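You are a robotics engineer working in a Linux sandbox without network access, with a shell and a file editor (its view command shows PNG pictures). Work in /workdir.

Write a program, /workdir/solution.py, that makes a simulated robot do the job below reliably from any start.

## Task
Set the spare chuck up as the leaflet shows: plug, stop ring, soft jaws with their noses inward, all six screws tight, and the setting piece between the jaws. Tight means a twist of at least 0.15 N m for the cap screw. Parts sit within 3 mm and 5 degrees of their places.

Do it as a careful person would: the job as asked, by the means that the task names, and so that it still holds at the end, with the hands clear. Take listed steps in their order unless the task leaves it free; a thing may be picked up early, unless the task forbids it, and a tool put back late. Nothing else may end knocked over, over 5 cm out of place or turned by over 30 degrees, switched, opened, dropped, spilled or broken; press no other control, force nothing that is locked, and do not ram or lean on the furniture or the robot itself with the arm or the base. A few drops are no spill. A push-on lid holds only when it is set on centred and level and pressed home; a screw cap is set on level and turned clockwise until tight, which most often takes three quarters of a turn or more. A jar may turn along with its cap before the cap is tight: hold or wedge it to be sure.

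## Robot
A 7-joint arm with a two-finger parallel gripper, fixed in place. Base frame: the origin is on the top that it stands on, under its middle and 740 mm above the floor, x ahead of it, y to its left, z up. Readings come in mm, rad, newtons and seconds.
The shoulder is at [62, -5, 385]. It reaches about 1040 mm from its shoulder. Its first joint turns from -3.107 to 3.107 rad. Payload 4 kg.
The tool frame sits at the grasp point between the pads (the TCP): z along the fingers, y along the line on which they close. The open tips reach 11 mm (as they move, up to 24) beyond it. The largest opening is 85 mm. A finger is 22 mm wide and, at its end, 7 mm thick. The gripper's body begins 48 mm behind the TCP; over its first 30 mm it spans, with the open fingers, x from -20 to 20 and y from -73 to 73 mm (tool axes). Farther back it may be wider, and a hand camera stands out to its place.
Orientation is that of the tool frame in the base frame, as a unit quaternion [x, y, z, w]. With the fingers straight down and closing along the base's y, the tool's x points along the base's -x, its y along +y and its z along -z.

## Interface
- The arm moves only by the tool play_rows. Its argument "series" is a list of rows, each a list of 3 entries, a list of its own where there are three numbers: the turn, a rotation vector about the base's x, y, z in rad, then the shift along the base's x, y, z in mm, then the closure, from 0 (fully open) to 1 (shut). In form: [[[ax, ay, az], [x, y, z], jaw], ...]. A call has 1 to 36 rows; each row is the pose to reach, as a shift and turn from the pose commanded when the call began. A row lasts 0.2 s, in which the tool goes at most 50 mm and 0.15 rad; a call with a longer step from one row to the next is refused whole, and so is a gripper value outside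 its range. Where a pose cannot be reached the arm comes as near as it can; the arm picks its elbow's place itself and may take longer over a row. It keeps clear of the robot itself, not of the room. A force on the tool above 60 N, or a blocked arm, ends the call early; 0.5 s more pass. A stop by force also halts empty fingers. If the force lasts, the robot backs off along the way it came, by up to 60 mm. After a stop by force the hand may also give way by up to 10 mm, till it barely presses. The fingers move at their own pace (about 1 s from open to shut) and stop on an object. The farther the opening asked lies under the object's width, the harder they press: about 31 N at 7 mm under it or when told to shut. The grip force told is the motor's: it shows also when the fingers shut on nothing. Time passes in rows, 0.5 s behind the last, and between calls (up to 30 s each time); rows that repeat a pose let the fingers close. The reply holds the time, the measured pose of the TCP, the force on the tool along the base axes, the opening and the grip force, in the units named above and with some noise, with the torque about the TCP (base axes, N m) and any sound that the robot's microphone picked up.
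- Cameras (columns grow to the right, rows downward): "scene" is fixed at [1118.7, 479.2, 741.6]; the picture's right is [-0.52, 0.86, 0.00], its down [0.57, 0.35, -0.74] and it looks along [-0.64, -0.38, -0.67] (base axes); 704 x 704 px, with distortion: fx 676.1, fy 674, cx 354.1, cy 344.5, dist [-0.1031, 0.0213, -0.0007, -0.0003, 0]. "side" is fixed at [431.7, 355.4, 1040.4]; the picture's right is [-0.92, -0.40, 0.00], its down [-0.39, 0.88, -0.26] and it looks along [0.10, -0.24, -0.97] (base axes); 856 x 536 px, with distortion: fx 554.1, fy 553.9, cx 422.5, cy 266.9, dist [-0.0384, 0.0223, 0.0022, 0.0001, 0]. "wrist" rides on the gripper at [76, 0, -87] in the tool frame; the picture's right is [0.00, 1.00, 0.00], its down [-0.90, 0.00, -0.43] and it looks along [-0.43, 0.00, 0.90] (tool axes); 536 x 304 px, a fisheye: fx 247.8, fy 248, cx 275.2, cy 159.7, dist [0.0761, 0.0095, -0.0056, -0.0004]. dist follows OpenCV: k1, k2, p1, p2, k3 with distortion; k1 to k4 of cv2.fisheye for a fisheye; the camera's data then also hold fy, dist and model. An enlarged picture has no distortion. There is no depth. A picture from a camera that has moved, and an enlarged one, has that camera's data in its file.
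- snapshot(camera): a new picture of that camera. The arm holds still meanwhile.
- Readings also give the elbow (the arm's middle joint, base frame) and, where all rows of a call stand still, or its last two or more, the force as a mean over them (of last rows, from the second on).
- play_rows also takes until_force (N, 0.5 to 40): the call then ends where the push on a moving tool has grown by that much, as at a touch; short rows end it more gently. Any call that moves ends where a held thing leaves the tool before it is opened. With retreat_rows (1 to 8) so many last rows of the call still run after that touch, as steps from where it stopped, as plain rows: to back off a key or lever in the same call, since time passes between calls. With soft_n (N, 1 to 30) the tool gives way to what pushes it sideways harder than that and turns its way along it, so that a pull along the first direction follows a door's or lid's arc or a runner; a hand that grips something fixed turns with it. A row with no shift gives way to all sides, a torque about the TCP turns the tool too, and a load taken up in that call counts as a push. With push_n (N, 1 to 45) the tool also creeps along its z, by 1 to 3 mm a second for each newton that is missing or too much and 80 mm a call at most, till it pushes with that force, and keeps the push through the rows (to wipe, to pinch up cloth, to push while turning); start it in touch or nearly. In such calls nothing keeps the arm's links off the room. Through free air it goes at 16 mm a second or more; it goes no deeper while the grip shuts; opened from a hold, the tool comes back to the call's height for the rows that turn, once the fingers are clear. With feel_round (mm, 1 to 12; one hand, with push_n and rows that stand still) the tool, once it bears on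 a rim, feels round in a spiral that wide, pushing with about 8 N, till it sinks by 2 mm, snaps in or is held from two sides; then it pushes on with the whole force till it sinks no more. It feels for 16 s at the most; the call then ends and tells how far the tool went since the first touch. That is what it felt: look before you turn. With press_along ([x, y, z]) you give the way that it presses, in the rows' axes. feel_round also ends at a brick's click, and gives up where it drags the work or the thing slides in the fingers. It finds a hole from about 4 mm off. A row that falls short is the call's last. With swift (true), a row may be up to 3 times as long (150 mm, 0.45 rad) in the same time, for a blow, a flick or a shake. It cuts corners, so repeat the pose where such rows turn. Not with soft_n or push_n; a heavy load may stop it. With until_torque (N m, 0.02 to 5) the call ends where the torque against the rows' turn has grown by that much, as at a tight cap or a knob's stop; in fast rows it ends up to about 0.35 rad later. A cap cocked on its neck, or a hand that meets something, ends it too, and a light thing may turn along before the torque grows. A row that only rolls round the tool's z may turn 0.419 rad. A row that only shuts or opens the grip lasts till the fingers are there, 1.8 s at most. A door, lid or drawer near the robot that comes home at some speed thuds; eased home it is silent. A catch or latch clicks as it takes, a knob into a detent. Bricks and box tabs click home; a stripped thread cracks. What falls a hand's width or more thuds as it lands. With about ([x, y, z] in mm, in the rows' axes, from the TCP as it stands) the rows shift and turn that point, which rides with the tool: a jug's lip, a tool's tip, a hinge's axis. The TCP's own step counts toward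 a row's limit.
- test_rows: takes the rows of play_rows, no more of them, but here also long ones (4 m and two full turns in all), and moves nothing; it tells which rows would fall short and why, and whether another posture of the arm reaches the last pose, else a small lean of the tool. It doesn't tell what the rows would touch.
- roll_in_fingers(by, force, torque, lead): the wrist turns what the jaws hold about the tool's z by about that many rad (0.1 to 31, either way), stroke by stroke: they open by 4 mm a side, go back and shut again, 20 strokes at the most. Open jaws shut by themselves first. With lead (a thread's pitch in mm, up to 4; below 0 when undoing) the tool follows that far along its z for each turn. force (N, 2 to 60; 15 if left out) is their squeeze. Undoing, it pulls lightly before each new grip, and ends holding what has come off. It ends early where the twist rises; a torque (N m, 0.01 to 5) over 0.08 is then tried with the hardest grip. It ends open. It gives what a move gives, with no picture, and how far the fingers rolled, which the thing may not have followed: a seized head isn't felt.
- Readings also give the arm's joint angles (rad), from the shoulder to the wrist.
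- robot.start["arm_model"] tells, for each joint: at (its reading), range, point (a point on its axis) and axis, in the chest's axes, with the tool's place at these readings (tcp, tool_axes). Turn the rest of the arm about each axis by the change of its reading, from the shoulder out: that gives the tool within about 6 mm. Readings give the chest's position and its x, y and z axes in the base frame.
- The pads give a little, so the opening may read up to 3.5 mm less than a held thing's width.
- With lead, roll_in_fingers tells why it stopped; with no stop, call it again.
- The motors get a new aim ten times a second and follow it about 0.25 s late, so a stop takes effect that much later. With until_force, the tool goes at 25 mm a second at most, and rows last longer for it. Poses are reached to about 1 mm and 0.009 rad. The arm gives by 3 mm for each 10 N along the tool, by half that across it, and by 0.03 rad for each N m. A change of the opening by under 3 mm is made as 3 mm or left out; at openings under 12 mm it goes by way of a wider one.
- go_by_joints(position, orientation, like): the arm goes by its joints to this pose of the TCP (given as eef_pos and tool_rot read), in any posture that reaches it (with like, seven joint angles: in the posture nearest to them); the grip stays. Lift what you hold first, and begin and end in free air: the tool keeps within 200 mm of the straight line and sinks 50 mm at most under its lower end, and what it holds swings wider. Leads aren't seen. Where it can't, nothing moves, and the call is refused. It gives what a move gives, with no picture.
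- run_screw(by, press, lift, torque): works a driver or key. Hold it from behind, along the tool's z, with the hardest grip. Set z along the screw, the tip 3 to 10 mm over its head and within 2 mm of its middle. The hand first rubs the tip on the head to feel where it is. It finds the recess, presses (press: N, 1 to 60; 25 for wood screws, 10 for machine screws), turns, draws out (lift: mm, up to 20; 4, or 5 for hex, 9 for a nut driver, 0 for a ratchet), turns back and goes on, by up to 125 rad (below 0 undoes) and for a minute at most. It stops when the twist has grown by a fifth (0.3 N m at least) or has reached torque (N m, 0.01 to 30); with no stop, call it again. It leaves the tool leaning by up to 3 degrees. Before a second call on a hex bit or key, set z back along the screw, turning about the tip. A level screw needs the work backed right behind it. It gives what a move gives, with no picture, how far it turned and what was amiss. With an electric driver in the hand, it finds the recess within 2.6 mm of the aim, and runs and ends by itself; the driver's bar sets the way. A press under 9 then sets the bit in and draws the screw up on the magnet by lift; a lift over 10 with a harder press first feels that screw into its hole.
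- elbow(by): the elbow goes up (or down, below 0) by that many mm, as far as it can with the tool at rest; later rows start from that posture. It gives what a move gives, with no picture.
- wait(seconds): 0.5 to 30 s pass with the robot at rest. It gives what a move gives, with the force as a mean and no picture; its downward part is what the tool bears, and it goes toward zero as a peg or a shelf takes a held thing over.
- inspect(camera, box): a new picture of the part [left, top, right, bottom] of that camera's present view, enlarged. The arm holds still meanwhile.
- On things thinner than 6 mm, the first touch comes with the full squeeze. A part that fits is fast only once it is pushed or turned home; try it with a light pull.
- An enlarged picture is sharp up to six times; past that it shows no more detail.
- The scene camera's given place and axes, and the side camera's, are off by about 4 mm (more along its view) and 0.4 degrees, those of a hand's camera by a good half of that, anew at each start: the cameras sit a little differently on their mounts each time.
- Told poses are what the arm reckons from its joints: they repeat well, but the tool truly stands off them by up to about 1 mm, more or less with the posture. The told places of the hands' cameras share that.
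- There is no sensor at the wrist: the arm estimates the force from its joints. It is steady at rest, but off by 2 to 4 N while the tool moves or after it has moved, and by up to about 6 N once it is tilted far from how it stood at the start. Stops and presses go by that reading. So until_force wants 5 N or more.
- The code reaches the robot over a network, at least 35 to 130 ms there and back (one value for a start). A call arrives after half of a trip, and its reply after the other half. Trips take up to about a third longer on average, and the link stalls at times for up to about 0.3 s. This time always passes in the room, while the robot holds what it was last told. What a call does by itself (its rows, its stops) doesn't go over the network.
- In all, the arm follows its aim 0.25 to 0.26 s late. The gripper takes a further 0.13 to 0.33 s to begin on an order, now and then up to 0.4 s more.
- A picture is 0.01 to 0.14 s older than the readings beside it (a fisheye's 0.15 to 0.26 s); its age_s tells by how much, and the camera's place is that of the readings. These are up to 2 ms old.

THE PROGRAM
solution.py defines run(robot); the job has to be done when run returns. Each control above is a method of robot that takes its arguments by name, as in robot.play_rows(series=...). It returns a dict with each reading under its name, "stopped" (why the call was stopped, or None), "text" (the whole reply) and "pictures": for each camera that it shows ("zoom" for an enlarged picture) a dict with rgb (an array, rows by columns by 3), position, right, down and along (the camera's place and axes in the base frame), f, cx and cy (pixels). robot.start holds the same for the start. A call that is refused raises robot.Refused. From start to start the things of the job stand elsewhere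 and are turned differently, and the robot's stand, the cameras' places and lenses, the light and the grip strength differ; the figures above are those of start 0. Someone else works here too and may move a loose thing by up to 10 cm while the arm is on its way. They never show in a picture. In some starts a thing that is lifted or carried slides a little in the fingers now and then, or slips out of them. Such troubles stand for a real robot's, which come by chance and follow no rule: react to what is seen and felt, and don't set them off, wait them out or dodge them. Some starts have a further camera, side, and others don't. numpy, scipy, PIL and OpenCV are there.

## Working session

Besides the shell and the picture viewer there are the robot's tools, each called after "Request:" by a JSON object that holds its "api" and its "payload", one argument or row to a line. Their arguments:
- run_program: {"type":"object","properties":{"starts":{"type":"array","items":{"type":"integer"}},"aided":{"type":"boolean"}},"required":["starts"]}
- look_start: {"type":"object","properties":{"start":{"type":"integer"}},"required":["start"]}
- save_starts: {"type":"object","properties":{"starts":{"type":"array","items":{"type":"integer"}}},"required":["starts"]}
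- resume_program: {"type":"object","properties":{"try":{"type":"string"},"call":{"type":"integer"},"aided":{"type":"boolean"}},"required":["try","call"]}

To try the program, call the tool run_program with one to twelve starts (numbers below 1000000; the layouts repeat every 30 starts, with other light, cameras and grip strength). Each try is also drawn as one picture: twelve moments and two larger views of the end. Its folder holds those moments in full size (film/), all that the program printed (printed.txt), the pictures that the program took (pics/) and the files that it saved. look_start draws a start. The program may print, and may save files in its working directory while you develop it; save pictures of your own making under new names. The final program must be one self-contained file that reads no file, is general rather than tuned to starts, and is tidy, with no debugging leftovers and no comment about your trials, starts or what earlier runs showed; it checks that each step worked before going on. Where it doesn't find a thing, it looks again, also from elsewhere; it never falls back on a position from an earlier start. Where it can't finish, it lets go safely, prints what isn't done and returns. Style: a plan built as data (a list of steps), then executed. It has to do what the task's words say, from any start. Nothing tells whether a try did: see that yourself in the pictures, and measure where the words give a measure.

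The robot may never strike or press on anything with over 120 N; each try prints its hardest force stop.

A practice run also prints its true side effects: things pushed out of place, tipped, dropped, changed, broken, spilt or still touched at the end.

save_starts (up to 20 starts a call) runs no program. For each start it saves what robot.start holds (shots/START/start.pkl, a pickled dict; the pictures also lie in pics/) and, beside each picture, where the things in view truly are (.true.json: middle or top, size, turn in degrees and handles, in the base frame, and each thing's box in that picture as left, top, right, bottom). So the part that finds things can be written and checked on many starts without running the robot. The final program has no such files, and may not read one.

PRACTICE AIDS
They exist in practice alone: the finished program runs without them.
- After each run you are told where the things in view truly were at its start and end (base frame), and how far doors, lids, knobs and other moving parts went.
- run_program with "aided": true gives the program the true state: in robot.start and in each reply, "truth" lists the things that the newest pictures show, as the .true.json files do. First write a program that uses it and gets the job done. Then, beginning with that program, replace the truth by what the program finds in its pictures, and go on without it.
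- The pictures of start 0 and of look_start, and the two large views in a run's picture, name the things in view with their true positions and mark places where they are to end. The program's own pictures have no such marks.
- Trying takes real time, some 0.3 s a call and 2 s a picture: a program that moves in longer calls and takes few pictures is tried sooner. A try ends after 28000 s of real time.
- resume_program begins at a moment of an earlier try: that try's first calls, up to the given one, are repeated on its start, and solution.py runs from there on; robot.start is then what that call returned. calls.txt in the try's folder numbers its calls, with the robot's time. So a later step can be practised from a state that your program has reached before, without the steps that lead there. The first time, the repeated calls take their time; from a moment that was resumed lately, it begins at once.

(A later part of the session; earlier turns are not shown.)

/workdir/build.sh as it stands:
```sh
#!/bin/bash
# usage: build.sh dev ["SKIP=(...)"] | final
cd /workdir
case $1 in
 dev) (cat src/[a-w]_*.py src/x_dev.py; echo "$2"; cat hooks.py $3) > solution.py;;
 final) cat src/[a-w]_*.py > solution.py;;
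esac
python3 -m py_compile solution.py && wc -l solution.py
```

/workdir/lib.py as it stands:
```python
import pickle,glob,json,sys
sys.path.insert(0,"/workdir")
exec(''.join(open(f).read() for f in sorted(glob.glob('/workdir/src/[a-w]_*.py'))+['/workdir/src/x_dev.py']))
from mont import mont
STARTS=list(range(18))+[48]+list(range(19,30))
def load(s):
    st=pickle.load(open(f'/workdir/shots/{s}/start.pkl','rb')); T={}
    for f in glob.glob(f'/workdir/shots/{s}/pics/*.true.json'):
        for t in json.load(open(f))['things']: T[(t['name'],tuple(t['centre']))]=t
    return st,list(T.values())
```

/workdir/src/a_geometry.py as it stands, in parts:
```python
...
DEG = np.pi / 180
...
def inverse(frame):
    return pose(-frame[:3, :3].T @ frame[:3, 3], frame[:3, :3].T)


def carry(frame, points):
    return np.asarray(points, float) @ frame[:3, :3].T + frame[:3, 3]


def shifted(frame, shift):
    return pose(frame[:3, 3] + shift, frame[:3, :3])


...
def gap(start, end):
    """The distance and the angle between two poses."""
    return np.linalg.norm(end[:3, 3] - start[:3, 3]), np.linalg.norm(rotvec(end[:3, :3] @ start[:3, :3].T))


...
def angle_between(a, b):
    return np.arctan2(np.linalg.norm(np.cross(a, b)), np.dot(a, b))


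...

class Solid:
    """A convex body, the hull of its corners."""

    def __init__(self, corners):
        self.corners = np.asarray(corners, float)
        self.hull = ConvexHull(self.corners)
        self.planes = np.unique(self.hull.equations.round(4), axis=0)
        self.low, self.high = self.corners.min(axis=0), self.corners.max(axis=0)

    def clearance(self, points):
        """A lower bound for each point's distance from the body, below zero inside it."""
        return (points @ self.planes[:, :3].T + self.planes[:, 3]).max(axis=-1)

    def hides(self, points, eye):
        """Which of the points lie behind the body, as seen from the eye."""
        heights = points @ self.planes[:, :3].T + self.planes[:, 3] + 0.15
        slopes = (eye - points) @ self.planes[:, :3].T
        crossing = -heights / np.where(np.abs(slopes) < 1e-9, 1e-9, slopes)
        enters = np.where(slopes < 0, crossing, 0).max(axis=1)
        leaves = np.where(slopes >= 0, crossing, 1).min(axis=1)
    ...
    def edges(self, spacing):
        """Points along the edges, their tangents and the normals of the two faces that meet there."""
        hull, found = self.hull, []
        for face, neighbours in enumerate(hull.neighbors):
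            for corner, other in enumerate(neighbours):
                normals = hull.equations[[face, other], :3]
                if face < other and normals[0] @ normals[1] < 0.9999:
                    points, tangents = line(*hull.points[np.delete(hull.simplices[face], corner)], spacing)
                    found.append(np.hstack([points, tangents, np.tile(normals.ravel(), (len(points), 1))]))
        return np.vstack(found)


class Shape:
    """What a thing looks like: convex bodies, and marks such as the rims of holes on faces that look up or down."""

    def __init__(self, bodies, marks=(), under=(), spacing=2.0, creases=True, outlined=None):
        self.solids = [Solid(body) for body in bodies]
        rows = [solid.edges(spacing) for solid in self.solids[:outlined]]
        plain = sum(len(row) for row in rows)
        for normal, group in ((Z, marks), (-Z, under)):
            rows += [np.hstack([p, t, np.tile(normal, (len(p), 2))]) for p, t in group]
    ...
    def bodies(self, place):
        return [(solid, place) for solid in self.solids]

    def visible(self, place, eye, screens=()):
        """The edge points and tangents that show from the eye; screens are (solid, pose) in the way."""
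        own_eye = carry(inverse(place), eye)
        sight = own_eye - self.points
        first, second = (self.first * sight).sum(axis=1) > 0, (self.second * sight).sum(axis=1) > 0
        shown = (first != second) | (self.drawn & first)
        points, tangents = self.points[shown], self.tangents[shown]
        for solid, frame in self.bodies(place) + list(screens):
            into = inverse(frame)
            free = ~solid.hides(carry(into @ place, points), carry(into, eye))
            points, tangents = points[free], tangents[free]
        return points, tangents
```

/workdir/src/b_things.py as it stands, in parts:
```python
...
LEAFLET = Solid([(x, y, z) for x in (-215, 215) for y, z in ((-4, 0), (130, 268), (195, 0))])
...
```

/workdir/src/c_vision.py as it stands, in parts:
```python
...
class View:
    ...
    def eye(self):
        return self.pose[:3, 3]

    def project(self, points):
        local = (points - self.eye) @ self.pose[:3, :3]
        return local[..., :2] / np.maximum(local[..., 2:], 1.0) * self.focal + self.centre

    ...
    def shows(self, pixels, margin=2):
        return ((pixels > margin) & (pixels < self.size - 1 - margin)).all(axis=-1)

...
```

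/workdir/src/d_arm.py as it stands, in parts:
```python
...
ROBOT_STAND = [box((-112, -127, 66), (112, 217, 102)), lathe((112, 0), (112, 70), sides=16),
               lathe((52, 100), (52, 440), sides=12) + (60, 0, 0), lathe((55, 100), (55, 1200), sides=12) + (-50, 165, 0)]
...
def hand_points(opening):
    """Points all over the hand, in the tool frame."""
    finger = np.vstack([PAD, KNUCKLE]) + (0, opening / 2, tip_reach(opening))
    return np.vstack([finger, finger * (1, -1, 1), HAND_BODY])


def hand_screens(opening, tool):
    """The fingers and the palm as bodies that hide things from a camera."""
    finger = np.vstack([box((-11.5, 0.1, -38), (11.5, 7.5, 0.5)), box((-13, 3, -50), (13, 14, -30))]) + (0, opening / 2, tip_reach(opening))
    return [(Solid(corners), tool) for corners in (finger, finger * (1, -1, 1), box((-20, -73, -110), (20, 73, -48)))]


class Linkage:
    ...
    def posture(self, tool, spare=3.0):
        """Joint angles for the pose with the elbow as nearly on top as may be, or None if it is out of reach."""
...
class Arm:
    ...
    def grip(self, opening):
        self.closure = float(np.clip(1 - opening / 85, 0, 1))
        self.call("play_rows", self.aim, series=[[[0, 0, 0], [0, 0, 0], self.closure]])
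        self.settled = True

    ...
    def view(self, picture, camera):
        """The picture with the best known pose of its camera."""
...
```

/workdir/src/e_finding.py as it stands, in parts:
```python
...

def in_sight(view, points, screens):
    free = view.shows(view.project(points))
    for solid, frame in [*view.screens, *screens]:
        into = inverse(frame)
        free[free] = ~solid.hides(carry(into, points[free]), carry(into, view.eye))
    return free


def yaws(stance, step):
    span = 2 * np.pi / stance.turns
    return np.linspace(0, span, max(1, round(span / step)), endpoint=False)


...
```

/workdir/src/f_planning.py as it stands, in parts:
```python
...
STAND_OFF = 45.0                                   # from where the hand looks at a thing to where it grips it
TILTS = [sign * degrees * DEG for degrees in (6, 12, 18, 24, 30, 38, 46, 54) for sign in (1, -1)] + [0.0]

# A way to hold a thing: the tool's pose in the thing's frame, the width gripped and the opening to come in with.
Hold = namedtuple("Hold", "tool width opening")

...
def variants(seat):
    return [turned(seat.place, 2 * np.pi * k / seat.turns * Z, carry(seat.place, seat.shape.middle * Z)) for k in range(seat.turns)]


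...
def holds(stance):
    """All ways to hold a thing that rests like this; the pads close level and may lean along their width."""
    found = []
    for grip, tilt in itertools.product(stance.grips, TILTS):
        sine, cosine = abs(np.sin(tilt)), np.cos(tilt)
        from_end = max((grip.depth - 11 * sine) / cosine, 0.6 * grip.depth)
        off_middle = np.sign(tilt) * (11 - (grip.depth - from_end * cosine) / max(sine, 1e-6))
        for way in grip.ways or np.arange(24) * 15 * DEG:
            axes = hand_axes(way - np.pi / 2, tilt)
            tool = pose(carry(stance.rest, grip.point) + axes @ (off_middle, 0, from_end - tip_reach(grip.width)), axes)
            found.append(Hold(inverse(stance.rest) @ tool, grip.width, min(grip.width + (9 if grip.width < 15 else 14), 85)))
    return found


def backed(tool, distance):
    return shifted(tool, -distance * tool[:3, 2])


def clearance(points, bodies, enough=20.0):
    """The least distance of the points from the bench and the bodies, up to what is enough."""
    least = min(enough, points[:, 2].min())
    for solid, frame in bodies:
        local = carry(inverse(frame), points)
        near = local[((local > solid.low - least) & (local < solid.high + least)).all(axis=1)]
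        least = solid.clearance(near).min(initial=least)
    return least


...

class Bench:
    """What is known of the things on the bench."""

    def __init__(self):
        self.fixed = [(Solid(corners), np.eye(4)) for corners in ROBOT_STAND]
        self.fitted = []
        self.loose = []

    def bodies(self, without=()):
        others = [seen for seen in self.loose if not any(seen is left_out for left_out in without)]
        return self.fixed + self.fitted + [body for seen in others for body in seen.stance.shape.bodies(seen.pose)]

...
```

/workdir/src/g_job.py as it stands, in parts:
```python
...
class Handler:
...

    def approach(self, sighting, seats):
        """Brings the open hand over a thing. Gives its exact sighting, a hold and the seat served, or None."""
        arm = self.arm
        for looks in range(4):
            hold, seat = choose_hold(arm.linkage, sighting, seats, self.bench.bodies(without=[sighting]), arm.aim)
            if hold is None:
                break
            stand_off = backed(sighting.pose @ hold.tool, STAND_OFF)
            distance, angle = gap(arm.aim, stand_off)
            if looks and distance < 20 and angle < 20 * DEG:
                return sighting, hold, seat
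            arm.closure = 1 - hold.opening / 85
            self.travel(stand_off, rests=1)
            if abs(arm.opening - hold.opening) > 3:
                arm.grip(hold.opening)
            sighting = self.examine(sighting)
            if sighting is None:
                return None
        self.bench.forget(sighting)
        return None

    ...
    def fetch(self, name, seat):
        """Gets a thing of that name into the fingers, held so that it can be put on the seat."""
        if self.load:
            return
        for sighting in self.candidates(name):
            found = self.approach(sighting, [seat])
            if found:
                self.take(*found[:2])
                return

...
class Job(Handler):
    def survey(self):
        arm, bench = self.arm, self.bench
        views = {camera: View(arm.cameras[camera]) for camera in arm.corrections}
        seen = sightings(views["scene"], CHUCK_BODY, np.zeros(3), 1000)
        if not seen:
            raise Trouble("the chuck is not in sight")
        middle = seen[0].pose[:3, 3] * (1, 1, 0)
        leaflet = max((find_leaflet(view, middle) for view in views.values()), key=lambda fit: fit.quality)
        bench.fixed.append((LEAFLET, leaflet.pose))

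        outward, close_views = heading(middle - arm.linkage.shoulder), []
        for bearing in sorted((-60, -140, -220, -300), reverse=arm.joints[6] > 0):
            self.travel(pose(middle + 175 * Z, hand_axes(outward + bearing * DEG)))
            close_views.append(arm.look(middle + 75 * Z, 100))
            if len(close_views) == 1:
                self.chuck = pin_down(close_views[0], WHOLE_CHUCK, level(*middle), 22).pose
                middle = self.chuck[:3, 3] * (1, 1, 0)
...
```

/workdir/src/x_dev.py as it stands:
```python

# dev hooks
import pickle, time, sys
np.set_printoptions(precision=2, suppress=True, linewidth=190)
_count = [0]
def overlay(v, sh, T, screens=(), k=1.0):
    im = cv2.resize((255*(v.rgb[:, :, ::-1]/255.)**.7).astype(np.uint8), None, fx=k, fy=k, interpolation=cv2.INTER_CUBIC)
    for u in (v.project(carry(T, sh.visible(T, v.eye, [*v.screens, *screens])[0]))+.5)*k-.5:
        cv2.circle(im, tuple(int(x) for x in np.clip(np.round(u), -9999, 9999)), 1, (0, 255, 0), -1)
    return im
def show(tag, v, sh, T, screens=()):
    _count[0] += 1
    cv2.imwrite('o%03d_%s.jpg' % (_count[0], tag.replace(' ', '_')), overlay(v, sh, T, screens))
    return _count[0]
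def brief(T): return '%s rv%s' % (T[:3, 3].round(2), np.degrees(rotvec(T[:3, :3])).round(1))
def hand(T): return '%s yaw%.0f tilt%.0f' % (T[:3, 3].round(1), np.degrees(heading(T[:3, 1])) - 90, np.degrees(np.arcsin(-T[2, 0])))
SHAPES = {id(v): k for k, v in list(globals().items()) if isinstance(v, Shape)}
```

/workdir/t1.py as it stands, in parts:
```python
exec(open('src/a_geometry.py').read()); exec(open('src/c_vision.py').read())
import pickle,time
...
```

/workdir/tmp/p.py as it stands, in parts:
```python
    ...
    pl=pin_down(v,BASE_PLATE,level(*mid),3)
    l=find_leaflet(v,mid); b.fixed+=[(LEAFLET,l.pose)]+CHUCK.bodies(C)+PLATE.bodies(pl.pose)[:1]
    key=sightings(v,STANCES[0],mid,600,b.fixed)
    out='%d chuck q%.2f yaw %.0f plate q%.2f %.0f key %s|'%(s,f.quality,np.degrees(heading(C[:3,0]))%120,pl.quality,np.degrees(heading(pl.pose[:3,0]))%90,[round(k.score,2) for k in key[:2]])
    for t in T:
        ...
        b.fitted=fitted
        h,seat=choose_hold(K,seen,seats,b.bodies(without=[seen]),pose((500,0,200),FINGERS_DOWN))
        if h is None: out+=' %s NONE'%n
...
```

```bash
cd /workdir && python3 - <<'E'
def sub(p,*pairs):
    s=open(p).read()
    for a,b in pairs:
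        assert a in s,(p,a)
        s=s.replace(a,b)
    open(p,'w').write(s)
s=open('src/a_geometry.py').read()
a=s.index('class Solid:'); b=s.index('    def clearance(self, points):')
s=s[:a]+'''class Solid:
    """A convex body, the hull of its corners."""

    def __init__(self, corners, planes=None):
        self.corners = np.asarray(corners, float)
        self.planes = np.unique(ConvexHull(self.corners).equations.round(4), axis=0) if planes is None else planes
        self.low, self.high = self.corners.min(axis=0), self.corners.max(axis=0)

    def at(self, frame):
        return Solid(carry(frame, self.corners), self.planes @ inverse(frame))

'''+s[b:]
open('src/a_geometry.py','w').write(s)
sub('src/a_geometry.py',("hull, found = self.hull, []","hull, found = ConvexHull(self.corners), []"),
 ("return [(solid, place) for solid in self.solids]","return [solid.at(place) for solid in self.solids]"),
 ("screens are (solid, pose) in the way","screens are bodies that may be in the way"),
 ('''        for solid, frame in self.bodies(place) + list(screens):
            into = inverse(frame)
            free = ~solid.hides(carry(into @ place, points), carry(into, eye))
            points, tangents = points[free], tangents[free]
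        return points, tangents
''','''        free = unhidden(carry(place, points), eye, [*self.bodies(place), *screens])
        return points[free], tangents[free]
'''),
 ('''class Shape:''','''def unhidden(points, eye, screens):
    """Which of the points can be seen from the eye past all the screens."""
    free = np.ones(len(points), bool)
    low, high = points.min(axis=0, initial=np.inf).clip(max=eye), points.max(axis=0, initial=-np.inf).clip(min=eye)
    for screen in screens:
        if (screen.low < high).all() and (screen.high > low).all():
            free[free] = ~screen.hides(points[free], eye)
    return free


def clearance(points, bodies, enough=20.0):
    """The least distance of the points from the bodies, up to what is enough."""
    low, high = points.min(axis=0) - enough, points.max(axis=0) + enough
    for body in bodies:
        if (body.low < high).all() and (body.high > low).all():
            near = points[((points > body.low - enough) & (points < body.high + enough)).all(axis=1)]
            enough = body.clearance(near).min(initial=enough)
    return enough


class Shape:'''))
sub('src/d_arm.py',("return [(Solid(corners), tool) for corners in","return [Solid(carry(tool, corners)) for corners in"))
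s=open('src/e_finding.py').read()
a=s.index('def in_sight('); b=s.index('def yaws(')
s=s[:a]+'''def in_sight(view, points, screens):
    return view.shows(view.project(points)) & unhidden(points, view.eye, [*view.screens, *screens])


'''+s[b:]
open('src/e_finding.py','w').write(s)
s=open('src/f_planning.py').read()
a=s.index('def clearance('); b=s.index('class Bench:')
s=s[:a]+'''def strain(linkage, tool):
    """How awkward a pose is for the arm; infinite where it is out of reach."""
    joints = linkage.posture(tool)
    if joints is None:
        return np.inf
    tilt = angle_between(-Z, tool[:3, 2]) * (1.3 if tool[2, 0] > 0 else 1)
    return tilt / (8 * DEG) + 8 * max(0.6 - joints[3], joints[3] - 2.48, 0) + 0.3 * abs(joints[6]) + abs(joints[2])


def crowding(linkage, stations, bodies):
    """How tight it is for the hand at these (pose, opening); infinite where it does not fit or reach."""
    hand = np.vstack([carry(tool, hand_points(opening)) for tool, opening in stations])
    if hand[:, 2].min() < 1 or any(linkage.posture(tool) is None for tool, _ in stations[1:]):
        return np.inf
    room = clearance(hand, bodies, 10)
    return (10 - room) ** 2 / 25 if room > 0.8 else np.inf


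def cheapest(options, rough_cost, further_cost):
    """The option with the least sum of two costs, or None; the second is only worked out where it can matter."""
    best, least = None, np.inf
    for cost, option in sorted(((rough_cost(option), option) for option in options), key=lambda entry: entry[0]):
        if cost >= least:
            break
        cost += further_cost(option)
        if cost < least:
            best, least = option, cost
    return best


def best_variant(linkage, seat, hold, bodies):
    """The turn of the seat that is handiest with this hold, or None."""
    def tool(place, height):
        return shifted(place, (seat.drop + height) * Z) @ hold.tool

    return cheapest(variants(seat), lambda place: strain(linkage, tool(place, 0)), lambda place: crowding(
        linkage, [(tool(place, 0), hold.width), (tool(place, 0), hold.width + 7), (tool(place, STAND_OFF), hold.width + 7)], bodies))


def choose_hold(linkage, sighting, seat, bodies, near):
    """The handiest hold that also serves the seat, or None; holds turned like the pose `near` are preferred."""
    def rough_cost(hold):
        tool = sighting.pose @ hold.tool
        return hold.rank + strain(linkage, tool) + 0.5 * min(gap(tool, near)[1], 1)

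    def further_cost(hold):
        tool = sighting.pose @ hold.tool
        cost = crowding(linkage, [(tool, hold.opening), (tool, hold.width), (backed(tool, 15), hold.opening),
                                  (backed(tool, STAND_OFF), hold.opening), (shifted(tool, 40 * Z), hold.width)], bodies)
        return cost if cost < np.inf and best_variant(linkage, seat, hold, bodies) is not None else np.inf

    return cheapest(holds(sighting.stance), rough_cost, further_cost)


'''+s[b:]
open('src/f_planning.py','w').write(s)
sub('src/f_planning.py',("[(Solid(corners), np.eye(4)) for corners in ROBOT_STAND]","[Solid(corners) for corners in ROBOT_STAND]"),
 ('"tool width opening")','"tool width opening rank")'),
 ("the width gripped and the opening to come in with.","the width gripped, the opening to come in with,\n# and a rank that is higher for a poorer hold."),
 ("for grip, tilt in itertools.product(stance.grips, TILTS):","for (rank, grip), tilt in itertools.product(enumerate(stance.grips), TILTS):"),
 ("            found.append(Hold(inverse(stance.rest) @ tool, grip.width, min(grip.width + (9 if grip.width < 15 else 14), 85)))",
  "            opening = min(grip.width + (9 if grip.width < 15 else 14), 85)\n            found.append(Hold(inverse(stance.rest) @ tool, grip.width, opening, 2 * rank))"))
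sub('src/g_job.py',("bench.fixed.append((LEAFLET, leaflet.pose))","bench.fixed.append(LEAFLET.at(leaflet.pose))"),
 ("def approach(self, sighting, seats):","def approach(self, sighting, seat):"),
 ("hold, seat = choose_hold(arm.linkage, sighting, seats,","hold = choose_hold(arm.linkage, sighting, seat,"),
 ("self.approach(sighting, [seat])","self.approach(sighting, seat)"))
sub('tmp/p.py',("[(LEAFLET,l.pose)]","[LEAFLET.at(l.pose)]"),("h,seat=choose_hold(K,seen,seats,","h=choose_hold(K,seen,seats[0],"),("round(k.score,2)","float(round(k.score,2))"))
E
timeout 500 python3 -u tmp/p.py
```

```text
0 chuck q0.67 yaw 30 plate q0.83 0 key [0.78, 0.19]| plu -12 rin 24 pie 18 jaw -0 jaw -0 jaw -0 scr -0 scr -0 scr -0 scr -0 scr -0 scr -6 key -0 1.7s
1 chuck q0.61 yaw 31 plate q0.78 0 key [0.69, 0.38]| plu 24 rin -6 pie 18 jaw -0 jaw -0 jaw -0 scr -0 scr -0 scr -0 scr -0 scr -0 scr -6 key -0 1.1s
2 chuck q0.70 yaw 75 plate q0.76 45 key [0.78]| plu 24 rin 18 pie 24 jaw -0 jaw -0 jaw -0 scr -0 scr -0 scr -0 scr -0 scr -0 scr -0 key -0 1.6s
3 chuck q0.59 yaw 90 plate q0.73 0 key [0.74]| plu -0 rin 24 pie 18 jaw -0 jaw -0 jaw -0 scr -0 scr -0 scr -0 scr -0 scr -0 scr -0 0.9s
4 chuck q0.58 yaw 29 plate q0.74 90 key [0.69, 0.17]| plu 18 rin -12 pie 18 jaw 6 jaw -0 jaw -0 scr -0 scr -0 scr -0 scr -0 scr -0 scr -6 key -0 1.3s
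5 chuck q0.61 yaw 75 plate q0.82 45 key [0.72, 0.11]| plu -18 rin 12 pie 18 jaw -0 jaw -0 jaw -0 scr -0 scr -0 scr -0 scr -0 scr -0 scr -0 key -0 1.6s
6 chuck q0.68 yaw 29 plate q0.79 89 key [0.55]| plu 24 rin 18 pie -24 jaw -0 jaw -0 jaw -0 scr -0 scr -0 scr -0 scr -0 scr -0 scr -6 key -0 1.3s
7 chuck q0.58 yaw 76 plate q0.79 45 key [0.77, 0.19]| plu 18 rin -18 pie 24 jaw -0 jaw -0 jaw -0 scr -0 scr -0 scr 6 scr -0 scr -0 scr 6 key -0 0.9s
8 chuck q0.58 yaw 30 plate q0.78 0 key [0.58, 0.26]| plu -18 rin -12 pie 24 jaw -0 jaw -0 jaw -0 screw NONE scr -0 scr -0 scr -0 scr -0 scr -6 2.0s
9 chuck q0.64 yaw 31 plate q0.79 0 key [0.58, 0.15]| plu -18 rin 18 pie 30 jaw -0 jaw -0 jaw -0 scr -0 scr -0 scr -0 scr -0 scr -0 scr -6 key -0 1.6s
10 chuck q0.67 yaw 31 plate q0.84 1 key [0.79, 0.42]| plu -12 rin -12 pie 24 jaw -0 jaw -0 jaw -0 scr -0 scr -0 scr -0 scr -0 scr -0 scr -6 key -0 1.0s
11 chuck q0.61 yaw 31 plate q0.80 0 key [0.72, 0.42]| plu -12 rin 18 pie 12 jaw -0L jaw -0 jaw -0 scr -0 scr -0 scr -0 scr -0 scr -0 scr -6 key -0 1.7s
12 chuck q0.58 yaw 75 plate q0.79 45 key [0.67, 0.26]| plu -12 rin -18 pie 18 jaw -0 jaw -0L jaw -0 scr -0 scr -0 scr -0 scr -0 scr -0 scr -0 key -0 1.6s
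13 chuck q0.65 yaw 30 plate q0.79 90 key [0.57]| plu -6 rin 18 pie 38 jaw -0 jaw -0 jaw -0 scr -0 scr -0 scr -0 scr -0 scr -0 scr -6 key -0 1.3s
14 chuck q0.56 yaw 75 plate q0.79 45 key [0.73, 0.1]| plu 18 rin -24 pie 12 jaw -0 jaw -0 jaw -0 scr -0 scr -0 scr -0 scr -0 scr -0 scr -0 key -0 2.9s
15 chuck q0.67 yaw 76 plate q0.77 45 key [0.58, 0.14]| plu -24 rin 18 pie 12 jaw -0 jaw -0 jaw -0 scr -0 scr -0 scr -0 scr -0 scr -0 scr -0 key -0 1.6s
16 chuck q0.61 yaw 30 plate q0.79 0 key [0.73, 0.14]| plu 18 rin 24 pie 18 jaw -0 jaw -0 jaw -0 scr -0 scr -0 scr -0 scr -0 scr -0 scr -6 key -0 1.3s
17 chuck q0.60 yaw 90 plate q0.84 0 key [0.74]| plu -0 rin 6 pie -12 jaw -0 jaw -0 jaw 12 scr -0 scr -0 scr -0 scr -0 scr -0 scr -0 key -0 1.1s
48 chuck q0.59 yaw 30 plate q0.80 90 key [0.63, 0.12]| plu 24 rin -6 pie 18 jaw -0 jaw -0 jaw 12 scr -0 scr -0 scr -0 scr -0 scr -0 scr -6 key -0 1.6s
19 chuck q0.66 yaw 30 plate q0.78 1 key [0.72, 0.71]| plu -12 rin 24 pie 24 jaw -0 jaw -0 jaw -0 scr -0 scr -0 scr -0 scr -0 scr -0 scr -6 1.5s
20 chuck q0.70 yaw 30 plate q0.77 0 key [0.69, 0.34]| plu -18 rin 24 pie 18 jaw -0 jaw -0 jaw -0 scr -0 screw NONE scr -0 scr -0 scr -0 scr -6 key -0 1.7s
21 chuck q0.67 yaw 30 plate q0.78 0 key [0.73, 0.33]| plu -6 rin 18 pie 24 jaw -0 jaw -0 jaw -0 scr -0 scr -0 scr -0 scr -0 scr -0 scr -6 key -0 1.9s
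22 chuck q0.61 yaw 30 plate q0.80 0 key [0.68]| plu -18 rin 24 pie 18 jaw -0 jaw -0 jaw -0 scr -0 scr -0 scr -0 scr -0 scr -0 scr -6 key -0 1.1s
23 chuck q0.58 yaw 30 plate q0.77 0 key [0.74, 0.08]| plu 24 rin 18 pie 24 jaw -0 jaw -0 jaw -0 scr -0 scr -0 scr -0 scr -0 scr -0 scr -6 key -0 1.6s
24 chuck q0.64 yaw 75 plate q0.82 45 key [0.74, 0.06]| plu 24 rin 30 pie 18 jaw -0 jaw -0 jaw -6 scr -0 scr -0 scr -0 scr -0 scr -0 scr -0 key -0 2.8s
25 chuck q0.62 yaw 75 plate q0.73 45 key [0.71, 0.4]| plu 30 rin -12 pie -0 jaw -0 jaw -0 jaw -0 scr -0 scr -0 scr -0 scr -0 scr -0 scr -0 key -0 2.3s
26 chuck q0.63 yaw 74 plate q0.78 45 key [0.66, 0.09]| plu 24 rin -18 pie 30 jaw -0 jaw -0 jaw 6 scr -0 scr -0 scr -0 scr -0 scr -0 scr -0 key -0 2.6s
27 chuck q0.60 yaw 31 plate q0.81 0 key [0.56]| plu 30 rin 18 pie 12 jaw -0 jaw -0 jaw -0 scr -0 scr -0 scr -0 scr -0 scr -0 scr -6 key -0 1.1s
28 chuck q0.64 yaw 30 plate q0.77 90 key [0.64, 0.16]| plu -12 rin 18 pie 24 jaw -0 jaw -0 jaw -0 scr -0 scr -0 scr -0 scr -0 scr -0 scr -6 key -0 1.0s
29 chuck q0.58 yaw 60 plate q0.79 90 key [0.71, 0.42]| plu 24 rin -18 pie 6 jaw -0 jaw -0 jaw -0 scr -0 scr -0 scr -0 scr -0 scr -0 scr -0 key -0 1.7s
```

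```bash
cd /workdir && ./build.sh dev
```

```text
1365 solution.py
```

Request:
{"api": "run_program", "payload": {
  "starts": [0]
}}

```text
start 0: the program ran to its end; ended at 479 s after 299 calls; force stops 0; side effects: jaw key is still touched; picture: runs/014_start0/film.png
truly, at the start (base frame, mm): bore plug middle [823.0, 75.0, 15.0], turned 31.0 degrees; stop ring middle [865.0, -51.0, 8.0], turned -35.0 degrees; setting piece middle [207.0, 50.0, 20.0], turned -21.0 degrees; soft jaw middle [718.0, 111.0, 14.0], turned -165.0 degrees; soft jaw middle [754.0, 25.0, 14.0], turned 96.0 degrees; soft jaw middle [708.0, -164.0, 14.0], turned 11.0 degrees; cap screw middle [337.0, 133.0, 23.0], turned 0.0 degrees; cap screw middle [305.0, 133.0, 23.0], turned 0.0 degrees; cap screw middle [273.0, 133.0, 23.0], turned 0.0 degrees; cap screw middle [337.0, 97.0, 23.0], turned 0.0 degrees; cap screw middle [305.0, 97.0, 23.0], turned 0.0 degrees; cap screw middle [273.0, 97.0, 23.0], turned 0.0 degrees; t-handle hex key middle [320.0, -50.0, 64.0], turned 180.0 degrees
truly, at the end (base frame, mm): bore plug middle [520.0, -10.0, 69.0], turned 23.0 degrees; stop ring middle [521.0, -10.0, 78.0], turned -69.0 degrees; setting piece middle [207.0, 50.0, 20.0], turned -21.0 degrees; soft jaw middle [570.0, 19.0, 93.0], turned 30.0 degrees; soft jaw middle [520.0, -68.0, 93.0], turned -90.0 degrees; soft jaw middle [470.0, 19.0, 93.0], turned 150.0 degrees; cap screw middle [520.0, -84.0, 95.0], turned -14.0 degrees; cap screw middle [456.0, 27.0, 95.0], turned 1.0 degrees; cap screw middle [584.0, 27.0, 95.0], turned 2.0 degrees; cap screw middle [520.0, -56.0, 95.0], turned 1.0 degrees; cap screw middle [480.0, 13.0, 95.0], turned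 2.0 degrees; cap screw middle [560.0, 13.0, 95.0], turned -32.0 degrees; t-handle hex key middle [562.0, 12.0, 175.0], turned 157.0 degrees; leaflet middle [410.0, -316.0, 133.0], turned -176.0 degrees
  0.4] F[-0.6, -1.2, -1.3] Mz-0.08 w18.1 q3,7[-0.1  0.2]  
    #289 t465.1 play4 [560.5  12.7 229.1] yaw-164 tilt0 e[0.6 0.1 5.5] F[-0.6, -0.9, 0.5] Mz0.10 w18.1 q3,7[-0.1  0.2] stopped in row 4: the force on the tool changed by as much as was asked; the commanded pose now lies on the row's line, as far along as the  
  tap head [559.89  12.61 112.73] yaw 376 depth 1.9
    #290 t465.9 play1 [559.6  12.6 233.5] yaw-164 tilt0 e[-0.3 -0.  -0.5] F[-0.4, -0.4, -0.8] Mz0.12 w18.1 q3,7[-0.1  0.2]  
    #291 t467.9 play7 [559.8  12.7 233.3] yaw-193 tilt-0 e[-0.1  0.1 -0.7] F[-0.4, -1.4, -1.6] Mz-0.10 w18.1 q3,7[ 0.1 -0.2]  
    #292 t469.4 play4 [560.2  12.8 229. ] yaw-193 tilt0 e[0.3 0.2 5.4] F[-0.3, -0.4, -0.1] Mz-0.03 w18.1 q3,7[ 0.1 -0.2] stopped in row 4: the force on the tool changed by as much as was asked; the commanded pose now lies on the row's line, as far along as the  
  tap head [559.89  12.61 112.73] yaw 346 depth 2.0
    #293 t470.1 play1 [559.9  12.6 234.2] yaw-193 tilt-0 e[ 0.  -0.   0.2] F[-0.1, -1.4, -1.6] Mz-0.01 w18.1 q3,7[ 0.1 -0.2]  
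    #294 t472.3 play8 [559.6  12.5 233.7] yaw-154 tilt0 e[-0.3 -0.1 -0.3] F[-1.5, 0.1, -1.3] Mz-0.03 w18.1 q3,7[-0.1  0.4]  
    #295 t473.9 play4 [560.4  12.7 229. ] yaw-154 tilt0 e[0.5 0.1 5.4] F[-0.7, 0.4, 0.1] Mz0.00 w18.1 q3,7[-0.1  0.4] stopped in row 4: the force on the tool changed by as much as was asked; the commanded pose now lies on the row's line, as far along as the  
  tap head [559.89  12.61 112.73] yaw 386 depth 2.0
    #296 t474.7 play1 [559.6  12.6 234.3] yaw-154 tilt0 e[-0.3 -0.   0.3] F[-0.8, 0.0, -2.5] Mz-0.06 w18.1 q3,7[-0.1  0.4]  
    #297 t477.3 play10 [560.1  12.5 233.9] yaw-203 tilt0 e[ 0.2 -0.1 -0.1] F[-0.3, -1.5, -1.2] Mz0.02 w18.1 q3,7[ 0.1 -0.4]  
    #298 t478.6 play4 [560.4  12.6 229. ] yaw-203 tilt0 e[ 0.5 -0.   5.4] F[0.8, -1.6, -0.1] Mz0.01 w18.1 q3,7[ 0.1 -0.4] stopped in row 4: the force on the tool changed by as much as was asked; the commanded pose now lies on the row's line, as far along as the  
  tap head [559.89  12.61 112.73] yaw 336 depth 2.0
    #299 t479.4 play1 [560.1  12.3 234.1] yaw-203 tilt0 e[ 0.2 -0.3  0.1] F[-0.4, -1.9, -2.0] Mz-0.05 w18.1 q3,7[ 0.1 -0.4]  
Trying to tighten screw 1: the key does not find the socket.
Not done: tighten screw 1; tighten screw 2; tighten screw 3; tighten screw 4; tighten screw 5; tighten screw 6; put the key back in its stand; put the setting piece between the jaws; take the hand clear
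wall 537.1208188533783 cpu 21.844626494
```

```bash
cd /workdir && grep -v '^    #' runs/014_start0/printed.txt | cut -c1-220 | head -110; grep -n -A32 '== tighten screw 1' runs/014_start0/printed.txt | head -40 | cut -c1-330
```

```text
== find and measure the chuck  (call 0, t 0, wall 0)
  o001 survey CHUCK q0.62 at [519.94 -10.21   1.54] rv[-0.1  0.  29.8] d[ 2.9  -9.6   1.54] dr[-0.1  0.  29.8]
  chuck [519.67 -10.29   1.54] rv[ 0.   0.2 29.8] mount [ 73.05   0.17 -87.88] rv[-19.7 -19.6  88.5] q0.75
  o002 survey CHUCK q0.66 at [516.2   -1.91   0.41] rv[-0.2  0.1 30.4] d[-3.46  8.6   0.4 ] dr[-0.3  0.   0.6]
  o003 survey CHUCK q0.49 at [520.18  -8.34   0.21] rv[-0.1 -0.1 30.5] d[0.36 2.04 0.21] dr[-0.1 -0.2  0.7]
  o004 survey PLATE q0.83 at [521.58  -7.42   4.57] rv[ 0.2  0.3 90.1] d[1.83 2.84 4.57] dr[ 0.2  0.3 90.1]
  scan 5.2s ['key [318. -50.] 0.82', 'setting piece [204.  52.] 0.48', 'stop ring [868. -51.] 0.59', 'soft jaw [719. 112.] 0.74', 'soft jaw [ 710. -165.] 0.71', 'soft jaw [755.  26.] 0.69', 'plug [826.  76.] 0.73']
== put the plug in the bore  (call 12, t 23, wall 29)
  o005 examine PLUG q0.00 at [811.91  76.16   0.  ] rv[ 0.   0.  -0.5] d[-14.   0.   0.] dr[0. 0. 0.]
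     colour 0.00
  scan 0.3s ['key [318. -50.] 0.82', 'setting piece [204.  52.] 0.48', 'stop ring [868. -51.] 0.59', 'soft jaw [719. 112.] 0.74', 'soft jaw [ 710. -165.] 0.71', 'soft jaw [755.  26.] 0.69', 'plug [821.   3.] 0.60']
  o006 examine PLUG q0.70 at [820.35   3.03   0.47] rv[ 0.  -0.  -0.9] d[-0.45 -0.02  0.47] dr[ 0.  -0.   0.9]
     colour 0.77
  o007 check_hold PLUG q0.83 at [519.57 -10.38  84.27] rv[ 0.3  0.4 -0.2] d[ 0.24  0.18 -0.5 ] dr[0.2 0.1 0.1]
  o008 fit_part PLUG q0.58 at [519.79 -10.32  56.45] rv[-0.1  0.8 -0.4] d[ 0.14 -0.03  0.91] dr[-0.2  0.6 -0.2]
== put the stop ring on the plug  (call 32, t 64, wall 63)
  o009 examine RING q0.97 at [863.81 -51.98   0.82] rv[0.  0.  2.5] d[-4.56 -0.94  0.82] dr[0.  0.  0.7]
     colour 0.94
  o010 check_hold RING q0.83 at [520.04 -10.27  97.76] rv[  0.1  -0.1 -30. ] d[ 0.01  0.19 -0.19] dr[0.  0.3 0. ]
  o011 fit_part RING q0.95 at [519.79 -10.08  70.85] rv[ -0.   -0.4 -30.5] d[-0.15  0.19 -0.69] dr[-0.2 -0.5 -0.3]
== set soft jaw 1, nose inward  (call 46, t 89, wall 89)
  o012 examine JAW q0.85 at [716.84 110.11   0.64] rv[   0.1    0.  -165.7] d[-2.06 -2.31  0.64] dr[ 0.  -0.  -0.2]
     colour 0.94
  o013 check_hold JAW q0.83 at [570.7   18.97  96.13] rv[-0.1  0.6 29.7] d[-0.17  0.27 -0.6 ] dr[-0.   0.6  0.1]
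  o014 fit_part JAW q0.84 at [570.21  18.77  79.66] rv[-0.3  0.9 29.8] d[ 0.15  0.34 -0.73] dr[-0.5  0.7 -0. ]
== set soft jaw 2, nose inward  (call 60, t 117, wall 127)
  o015 examine JAW q0.88 at [ 705.71 -164.3    -0.27] rv[ 0.  -0.  10.6] d[-3.98  0.34 -0.27] dr[ 0.  -0.  -0.2]
     colour 0.91
  o016 check_hold JAW q0.91 at [469.4   19.19  96.63] rv[  0.7   0.7 149.8] d[ 0.35  0.23 -1.  ] dr[ 0.5  0.2 -0. ]
  o017 fit_part JAW q0.90 at [470.    18.23  79.4 ] rv[  0.6   0.5 149.7] d[ 0.32 -0.64 -1.27] dr[-0.2  0.3 -0.1]
== set soft jaw 3, nose inward  (call 74, t 148, wall 159)
  o018 examine JAW q0.82 at [752.89  25.41  -0.05] rv[-0.   0.  95.6] d[-2.61 -0.2  -0.05] dr[-0.  -0.  -0.4]
     colour 0.94
  o019 check_hold JAW q0.82 at [519.73 -68.73  97.24] rv[ -0.1   0.4 -90.4] d[-0.01  0.25 -1.61] dr[0.1 0.5 0.1]
  o020 fit_part JAW q0.90 at [519.83 -68.33  80.05] rv[  0.4   0.7 -90.4] d[ 0.15 -0.25 -0.52] dr[ 0.7 -0.  -0.2]
== put in screw 1  (call 89, t 186, wall 197)
  o021 examine SCREW q0.55 at [273.36  95.85   6.17] rv[-0.  -0.  -1.4] d[ 4.25 -3.17  0.17] dr[-0.  -0.  -1.3]
     colour 0.97
  o022 examine SCREW q0.53 at [272.22  96.36   6.16] rv[-0.  -0.  -1.8] d[-1.14  0.51  0.16] dr[-0.  -0.  -0.4]
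     colour 0.97
  o023 check_hold SCREW q0.76 at [557.92  12.35 122.67] rv[ -1.   5. -30.] d[-0.2   0.14 -1.93] dr[ 0.1 -4.6 -0. ]
  o024 fit_part SCREW q0.49 at [559.22  12.64  80.38] rv[  0.1   0.5 -30.1] d[-0.48 -0.01  0.66] dr[0.1 0.4 0.1]
== put in screw 2  (call 107, t 213, wall 227)
  o025 examine SCREW q0.60 at [272.29 132.87   6.12] rv[-0.  -0.  -1.7] d[ 3.08 -2.14  0.12] dr[-0.  -0.  -1.5]
     colour 1.00
  o026 check_hold SCREW q0.66 at [584.33  25.84 122.54] rv[-0.7  0.8 -0.5] d[ 0.23  0.44 -2.17] dr[-0.7 -0.7  0. ]
  o027 fit_part SCREW q0.61 at [583.57  26.74  80.24] rv[ 0.2  0.5 -0.1] d[-0.42  0.17  0.58] dr[0.1 0.4 0.1]
== put in screw 3  (call 121, t 234, wall 251)
  o028 examine SCREW q0.61 at [304.28  96.55   6.09] rv[ 0.   0.  -1.1] d[ 3.17 -2.38  0.09] dr[ 0.   0.  -0.9]
     colour 1.00
  o029 check_hold SCREW q0.66 at [479.73  12.59 122.72] rv[ 0.5  1.  -0.5] d[ 0.12  0.11 -1.95] dr[ 0.4 -0.8 -0. ]
  o030 fit_part SCREW q0.60 at [479.6   12.75  80.56] rv[ 0.1  0.5 -0.4] d[-0.43 -0.18  0.62] dr[ 0.1  0.4 -0.2]
== put in screw 4  (call 135, t 253, wall 272)
  o031 examine SCREW q0.63 at [304.21 132.63   6.11] rv[-0. -0. -1.] d[ 3.   -2.3   0.11] dr[-0.  -0.  -0.9]
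     colour 0.94
  o032 check_hold SCREW q0.70 at [456.04  26.73 122.84] rv[ 0.3  1.3 -0.5] d[ 0.47  0.06 -2.56] dr[ 0.3 -0.9 -0. ]
  o033 fit_part SCREW q0.54 at [455.49  26.74  80.59] rv[ 0.1  0.5 -0.3] d[-0.34 -0.27  0.59] dr[ 0.1  0.3 -0.1]
== put in screw 5  (call 149, t 272, wall 295)
  o034 examine SCREW q0.64 at [336.23  96.52   6.12] rv[ 0. -0. -1.] d[ 3.12 -2.31  0.12] dr[ 0.  -0.  -0.8]
     colour 1.00
  o035 check_hold SCREW q0.64 at [520.27 -56.58 122.54] rv[ 0.7  1.3 -0.3] d[ 0.47 -0.01 -1.77] dr[ 0.8 -1.  -0. ]
  o036 fit_part SCREW q0.59 at [519.7  -56.35  80.49] rv[ 0.1  0.6 -0.1] d[ 0.12 -0.13  0.63] dr[0.1 0.5 0.1]
== put in screw 6  (call 163, t 290, wall 321)
  o037 examine SCREW q0.61 at [336.17 132.62   6.1 ] rv[-0.  -0.  -0.9] d[ 2.96 -2.21  0.1 ] dr[-0.  -0.  -0.8]
     colour 0.94
  o038 check_hold SCREW q0.67 at [519.56 -84.49 122.95] rv[  0.4   1.  -15. ] d[ 0.35  0.2  -2.18] dr[ 0.4 -0.9 -0. ]
  o039 fit_part SCREW q0.43 at [519.35 -84.06  80.34] rv[  0.2   0.4 -15.3] d[-0.2   0.11  0.47] dr[ 0.2  0.3 -0.1]
== take the key  (call 177, t 309, wall 348)
  o040 examine KEY q0.73 at [318.43 -50.39   5.43] rv[ 0.  -0.  -0.4] d[ 0.66 -0.19 -0.57] dr[ 0.  -0.  -1.4]
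     colour 1.00
== tighten screw 1  (call 183, t 319, wall 359)
  tap head [559.89  12.61 112.73] yaw 361 depth 2.1
  tap head [559.89  12.61 112.73] yaw 371 depth 1.9
  tap head [559.89  12.61 112.73] yaw 351 depth 1.9
  tap head [559.89  12.61 112.73] yaw 381 depth 1.9
  tap head [559.89  12.61 112.73] yaw 341 depth 2.2
  tap head [559.89  12.61 112.73] yaw 391 depth 2.1
  tap head [559.89  12.61 112.73] yaw 366 depth 2.0
  tap head [559.89  12.61 112.73] yaw 356 depth 2.2
  tap head [559.89  12.61 112.73] yaw 376 depth 1.9
  tap head [559.89  12.61 112.73] yaw 346 depth 2.2
  tap head [559.89  12.61 112.73] yaw 386 depth 2.1
  tap head [559.89  12.61 112.73] yaw 336 depth 2.2
Trying to tighten screw 1: the key does not find the socket.
== tighten screw 1  (call 221, t 373, wall 426)
  tap head [559.89  12.61 112.73] yaw 361 depth 2.2
  tap head [559.89  12.61 112.73] yaw 371 depth 2.0
  tap head [559.89  12.61 112.73] yaw 351 depth 2.3
  tap head [559.89  12.61 112.73] yaw 381 depth 1.9
  tap head [559.89  12.61 112.73] yaw 341 depth 1.9
  tap head [559.89  12.61 112.73] yaw 391 depth 2.0
  tap head [559.89  12.61 112.73] yaw 366 depth 2.0
  tap head [559.89  12.61 112.73] yaw 356 depth 2.1
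  tap head [559.89  12.61 112.73] yaw 376 depth 2.1
  tap head [559.89  12.61 112.73] yaw 346 depth 2.0
  tap head [559.89  12.61 112.73] yaw 386 depth 2.0
  tap head [559.89  12.61 112.73] yaw 336 depth 2.0
Trying to tighten screw 1: the key does not find the socket.
== tighten screw 1  (call 260, t 426, wall 487)
  tap head [559.89  12.61 112.73] yaw 361 depth 1.9
  tap head [559.89  12.61 112.73] yaw 371 depth 2.0
  tap head [559.89  12.61 112.73] yaw 351 depth 2.0
  tap head [559.89  12.61 112.73] yaw 381 depth 2.1
  tap head [559.89  12.61 112.73] yaw 341 depth 2.1
  tap head [559.89  12.61 112.73] yaw 391 depth 1.9
  tap head [559.89  12.61 112.73] yaw 366 depth 1.9
  tap head [559.89  12.61 112.73] yaw 356 depth 2.1
  tap head [559.89  12.61 112.73] yaw 376 depth 1.9
  tap head [559.89  12.61 112.73] yaw 346 depth 2.0
  tap head [559.89  12.61 112.73] yaw 386 depth 2.0
213:== tighten screw 1  (call 183, t 319, wall 359)
214-    #184 t320.1 play2 [318.3 -50.3 218.4] yaw-180 tilt0 e[-0.1  0.1  0.1] F[0.2, -0.9, -1.0] Mz0.05 w18.1 q3,7[-0.   0.2]  
215-    #185 t322.9 go_b [559.6  12.4 248.8] yaw-179 tilt0 e[-0.3 -0.2 -0.2] F[-0.5, -0.2, -1.5] Mz0.13 w18.1 q3,7[-0.  0.]  
216-    #186 t323.9 play2 [560.   12.7 234.2] yaw-179 tilt0 e[0.1 0.1 0.2] F[-0.9, -0.9, -0.6] Mz0.02 w18.1 q3,7[-0.  0.]  
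217-    #187 t325.5 play4 [560.3  12.3 228.9] yaw-179 tilt0 e[ 0.4 -0.3  5.3] F[-0.2, -1.0, 1.0] Mz-0.01 w18.1 q3,7[-0.  0.] stopped in row 4: the force on the tool changed by as much as was asked; the commanded pose now lies on the row's line, as far along as the  
218-  tap head [559.89  12.61 112.73] yaw 361 depth 2.1
219-    #188 t326.3 play1 [560.   12.3 233.6] yaw-179 tilt0 e[ 0.1 -0.3 -0.4] F[0.5, -0.8, -1.0] Mz-0.09 w18.1 q3,7[-0.  0.]  
220-    #189 t327.5 play3 [560.1  12.8 234. ] yaw-169 tilt0 e[ 0.2  0.2 -0. ] F[-0.8, -1.2, -0.3] Mz-0.08 w18.1 q3,7[-0.   0.1]  
221-    #190 t328.9 play4 [560.4  12.9 229.1] yaw-169 tilt0 e[0.5 0.3 5.5] F[-0.8, -0.8, -0.7] Mz-0.01 w18.1 q3,7[-0.   0.1] stopped in row 4: the force on the tool changed by as much as was asked; the commanded pose now lies on the row's line, as far along as the  
222-  tap head [559.89  12.61 112.73] yaw 371 depth 1.9
223-    #191 t329.6 play1 [559.4  12.6 233.4] yaw-169 tilt0 e[-0.5 -0.  -0.6] F[-0.6, -1.3, -2.7] Mz-0.11 w18.1 q3,7[-0.   0.1]  
224-    #192 t331.2 play5 [560.   12.7 234. ] yaw-188 tilt0 e[ 0.1  0.1 -0. ] F[-0.1, -0.6, -1.1] Mz-0.02 w18.1 q3,7[ 0.  -0.1]  
225-    #193 t332.8 play4 [560.2  12.9 229.1] yaw-188 tilt0 e[0.3 0.3 5.5] F[-0.7, -1.1, 0.6] Mz0.00 w18.1 q3,7[ 0.  -0.1] stopped in row 4: the force on the tool changed by as much as was asked; the commanded pose now lies on the row's line, as far along as the  
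226-  tap head [559.89  12.61 112.73] yaw 351 depth 1.9
227-    #194 t333.6 play1 [560.2  12.7 234.2] yaw-188 tilt0 e[0.3 0.1 0.2] F[-0.1, -1.4, -0.8] Mz-0.04 w18.1 q3,7[ 0.  -0.1]  
228-    #195 t335.5 play7 [560.3  12.2 233. ] yaw-159 tilt0 e[ 0.4 -0.4 -1. ] F[-0.2, -0.9, -1.0] Mz-0.16 w18.1 q3,7[-0.1  0.3]  
229-    #196 t337.1 play4 [560.5  12.2 229.1] yaw-159 tilt0 e[ 0.6 -0.4  5.5] F[-0.7, -0.9, 0.3] Mz-0.14 w18.1 q3,7[-0.1  0.3] stopped in row 4: the force on the tool changed by as much as was asked; the commanded pose now lies on the row's line, as far along as the  
230-  tap head [559.89  12.61 112.73] yaw 381 depth 1.9
231-    #197 t337.9 play1 [559.9  12.4 234.2] yaw-159 tilt0 e[ 0.  -0.2  0.2] F[-0.9, -0.1, -0.8] Mz-0.09 w18.1 q3,7[-0.1  0.3]  
232-    #198 t340.1 play8 [560.2  12.5 233.7] yaw-198 tilt0 e[ 0.3 -0.1 -0.3] F[0.3, -0.6, -0.6] Mz0.10 w18.1 q3,7[ 0.1 -0.3]  
233-    #199 t341.6 play4 [560.3  12.2 228.8] yaw-199 tilt0 e[ 0.4 -0.4  5.2] F[-0.7, -0.8, 0.9] Mz-0.01 w18.1 q3,7[ 0.1 -0.3] stopped in row 4: the force on the tool changed by as much as was asked; the commanded pose now lies on the row's line, as far along as the  
234-  tap head [559.89  12.61 112.73] yaw 341 depth 2.2
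235-    #200 t342.3 play1 [560.   12.3 234.1] yaw-199 tilt0 e[ 0.1 -0.3  0.1] F[-0.4, -0.7, -0.3] Mz-0.03 w18.1 q3,7[ 0.1 -0.3]  
236-    #201 t344.9 play10 [559.7  12.5 233.8] yaw-149 tilt0 e[-0.2 -0.1 -0.2] F[-0.2, -0.7, -1.3] Mz-0.02 w18.1 q3,7[-0.1  0.4]  
237-    #202 t346.5 play4 [560.6  12.2 228.9] yaw-149 tilt0 e[ 0.7 -0.4  5.3] F[-0.7, -1.0, -0.8] Mz-0.02 w18.1 q3,7[-0.1  0.4] stopped in row 4: the force on the tool changed by as much as was asked; the commanded pose now lies on the row's line, as far along as the  
238-  tap head [559.89  12.61 112.73] yaw 391 depth 2.1
239-    #203 t347.3 play1 [559.3  12.6 234. ] yaw-149 tilt0 e[-0.6 -0.  -0. ] F[0.1, -1.3, -2.2] Mz-0.03 w18.1 q3,7[-0.1  0.4]  
240-    #204 t349.1 play6 [559.6  13.  233.6] yaw-173 tilt0 e[-0.3  0.4 -0.4] F[0.5, -0.2, -0.5] Mz-0.01 w18.1 q3,7[-0.   0.1]  
241-    #205 t350.7 play4 [560.4  12.9 229. ] yaw-173 tilt0 e[0.5 0.3 5.4] F[-0.1, -0.5, -0.2] Mz0.02 w18.1 q3,7[-0.   0.1] stopped in row 4: the force on the tool changed by as much as was asked; the commanded pose now lies on the row's line, as far along as the  
242-  tap head [559.89  12.61 112.73] yaw 366 depth 2.0
243-    #206 t351.5 play1 [559.4  12.4 234.2] yaw-173 tilt0 e[-0.5 -0.2  0.2] F[-0.3, -0.5, -1.4] Mz-0.04 w18.1 q3,7[-0.   0.1]  
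244-    #207 t352.7 play3 [560.   12.7 234.1] yaw-183 tilt-0 e[0.1 0.1 0.1] F[-0.5, -0.6, -1.4] Mz-0.02 w18.1 q3,7[ 0.  -0.1]  
245-    #208 t354.2 play4 [560.2  12.7 228.8] yaw-183 tilt-0 e[0.3 0.1 5.2] F[-0.7, -0.3, 0.1] Mz-0.01 w18.1 q3,7[ 0.  -0.1] stopped in row 4: the force on the tool changed by as much as was asked; the commanded pose now lies on the row's line, as far along as the  
--
265:== tighten screw 1  (call 221, t 373, wall 426)
266-    #222 t373.5 play1 [559.8  12.4 253.3] yaw-204 tilt0 e[-0.1 -0.2 -0. ] F[-0.2, -1.0, -1.9] Mz0.06 w18.1 q3,7[ 0.1 -0.4]  
267-    #223 t375.4 go_b [559.7  12.5 253.7] yaw-179 tilt-0 e[-0.2 -0.1  0.4] F[0.3, -0.5, -1.5] Mz0.01 w18.1 q3,7[0. 0.]  
268-    #224 t376.2 play1 [560.   12.2 249.2] yaw-179 tilt-0 e[ 0.1 -0.4  0.2] F[-0.2, -0.6, -1.8] Mz0.06 w18.1 q3,7[0. 0.]  
269-    #225 t377.2 play2 [560.   12.4 233.8] yaw-179 tilt-0 e[ 0.1 -0.2 -0.2] F[0.0, -0.1, -0.6] Mz0.06 w18.1 q3,7[0. 0.]  
270-    #226 t378.7 play4 [560.4  12.3 228.8] yaw-179 tilt-0 e[ 0.5 -0.3  5.2] F[0.2, -1.0, 0.1] Mz0.09 w18.1 q3,7[0. 0.] stopped in row 4: the force on the tool changed by as much as was asked; the commanded pose now lies on the row's line, as far along as the  
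```

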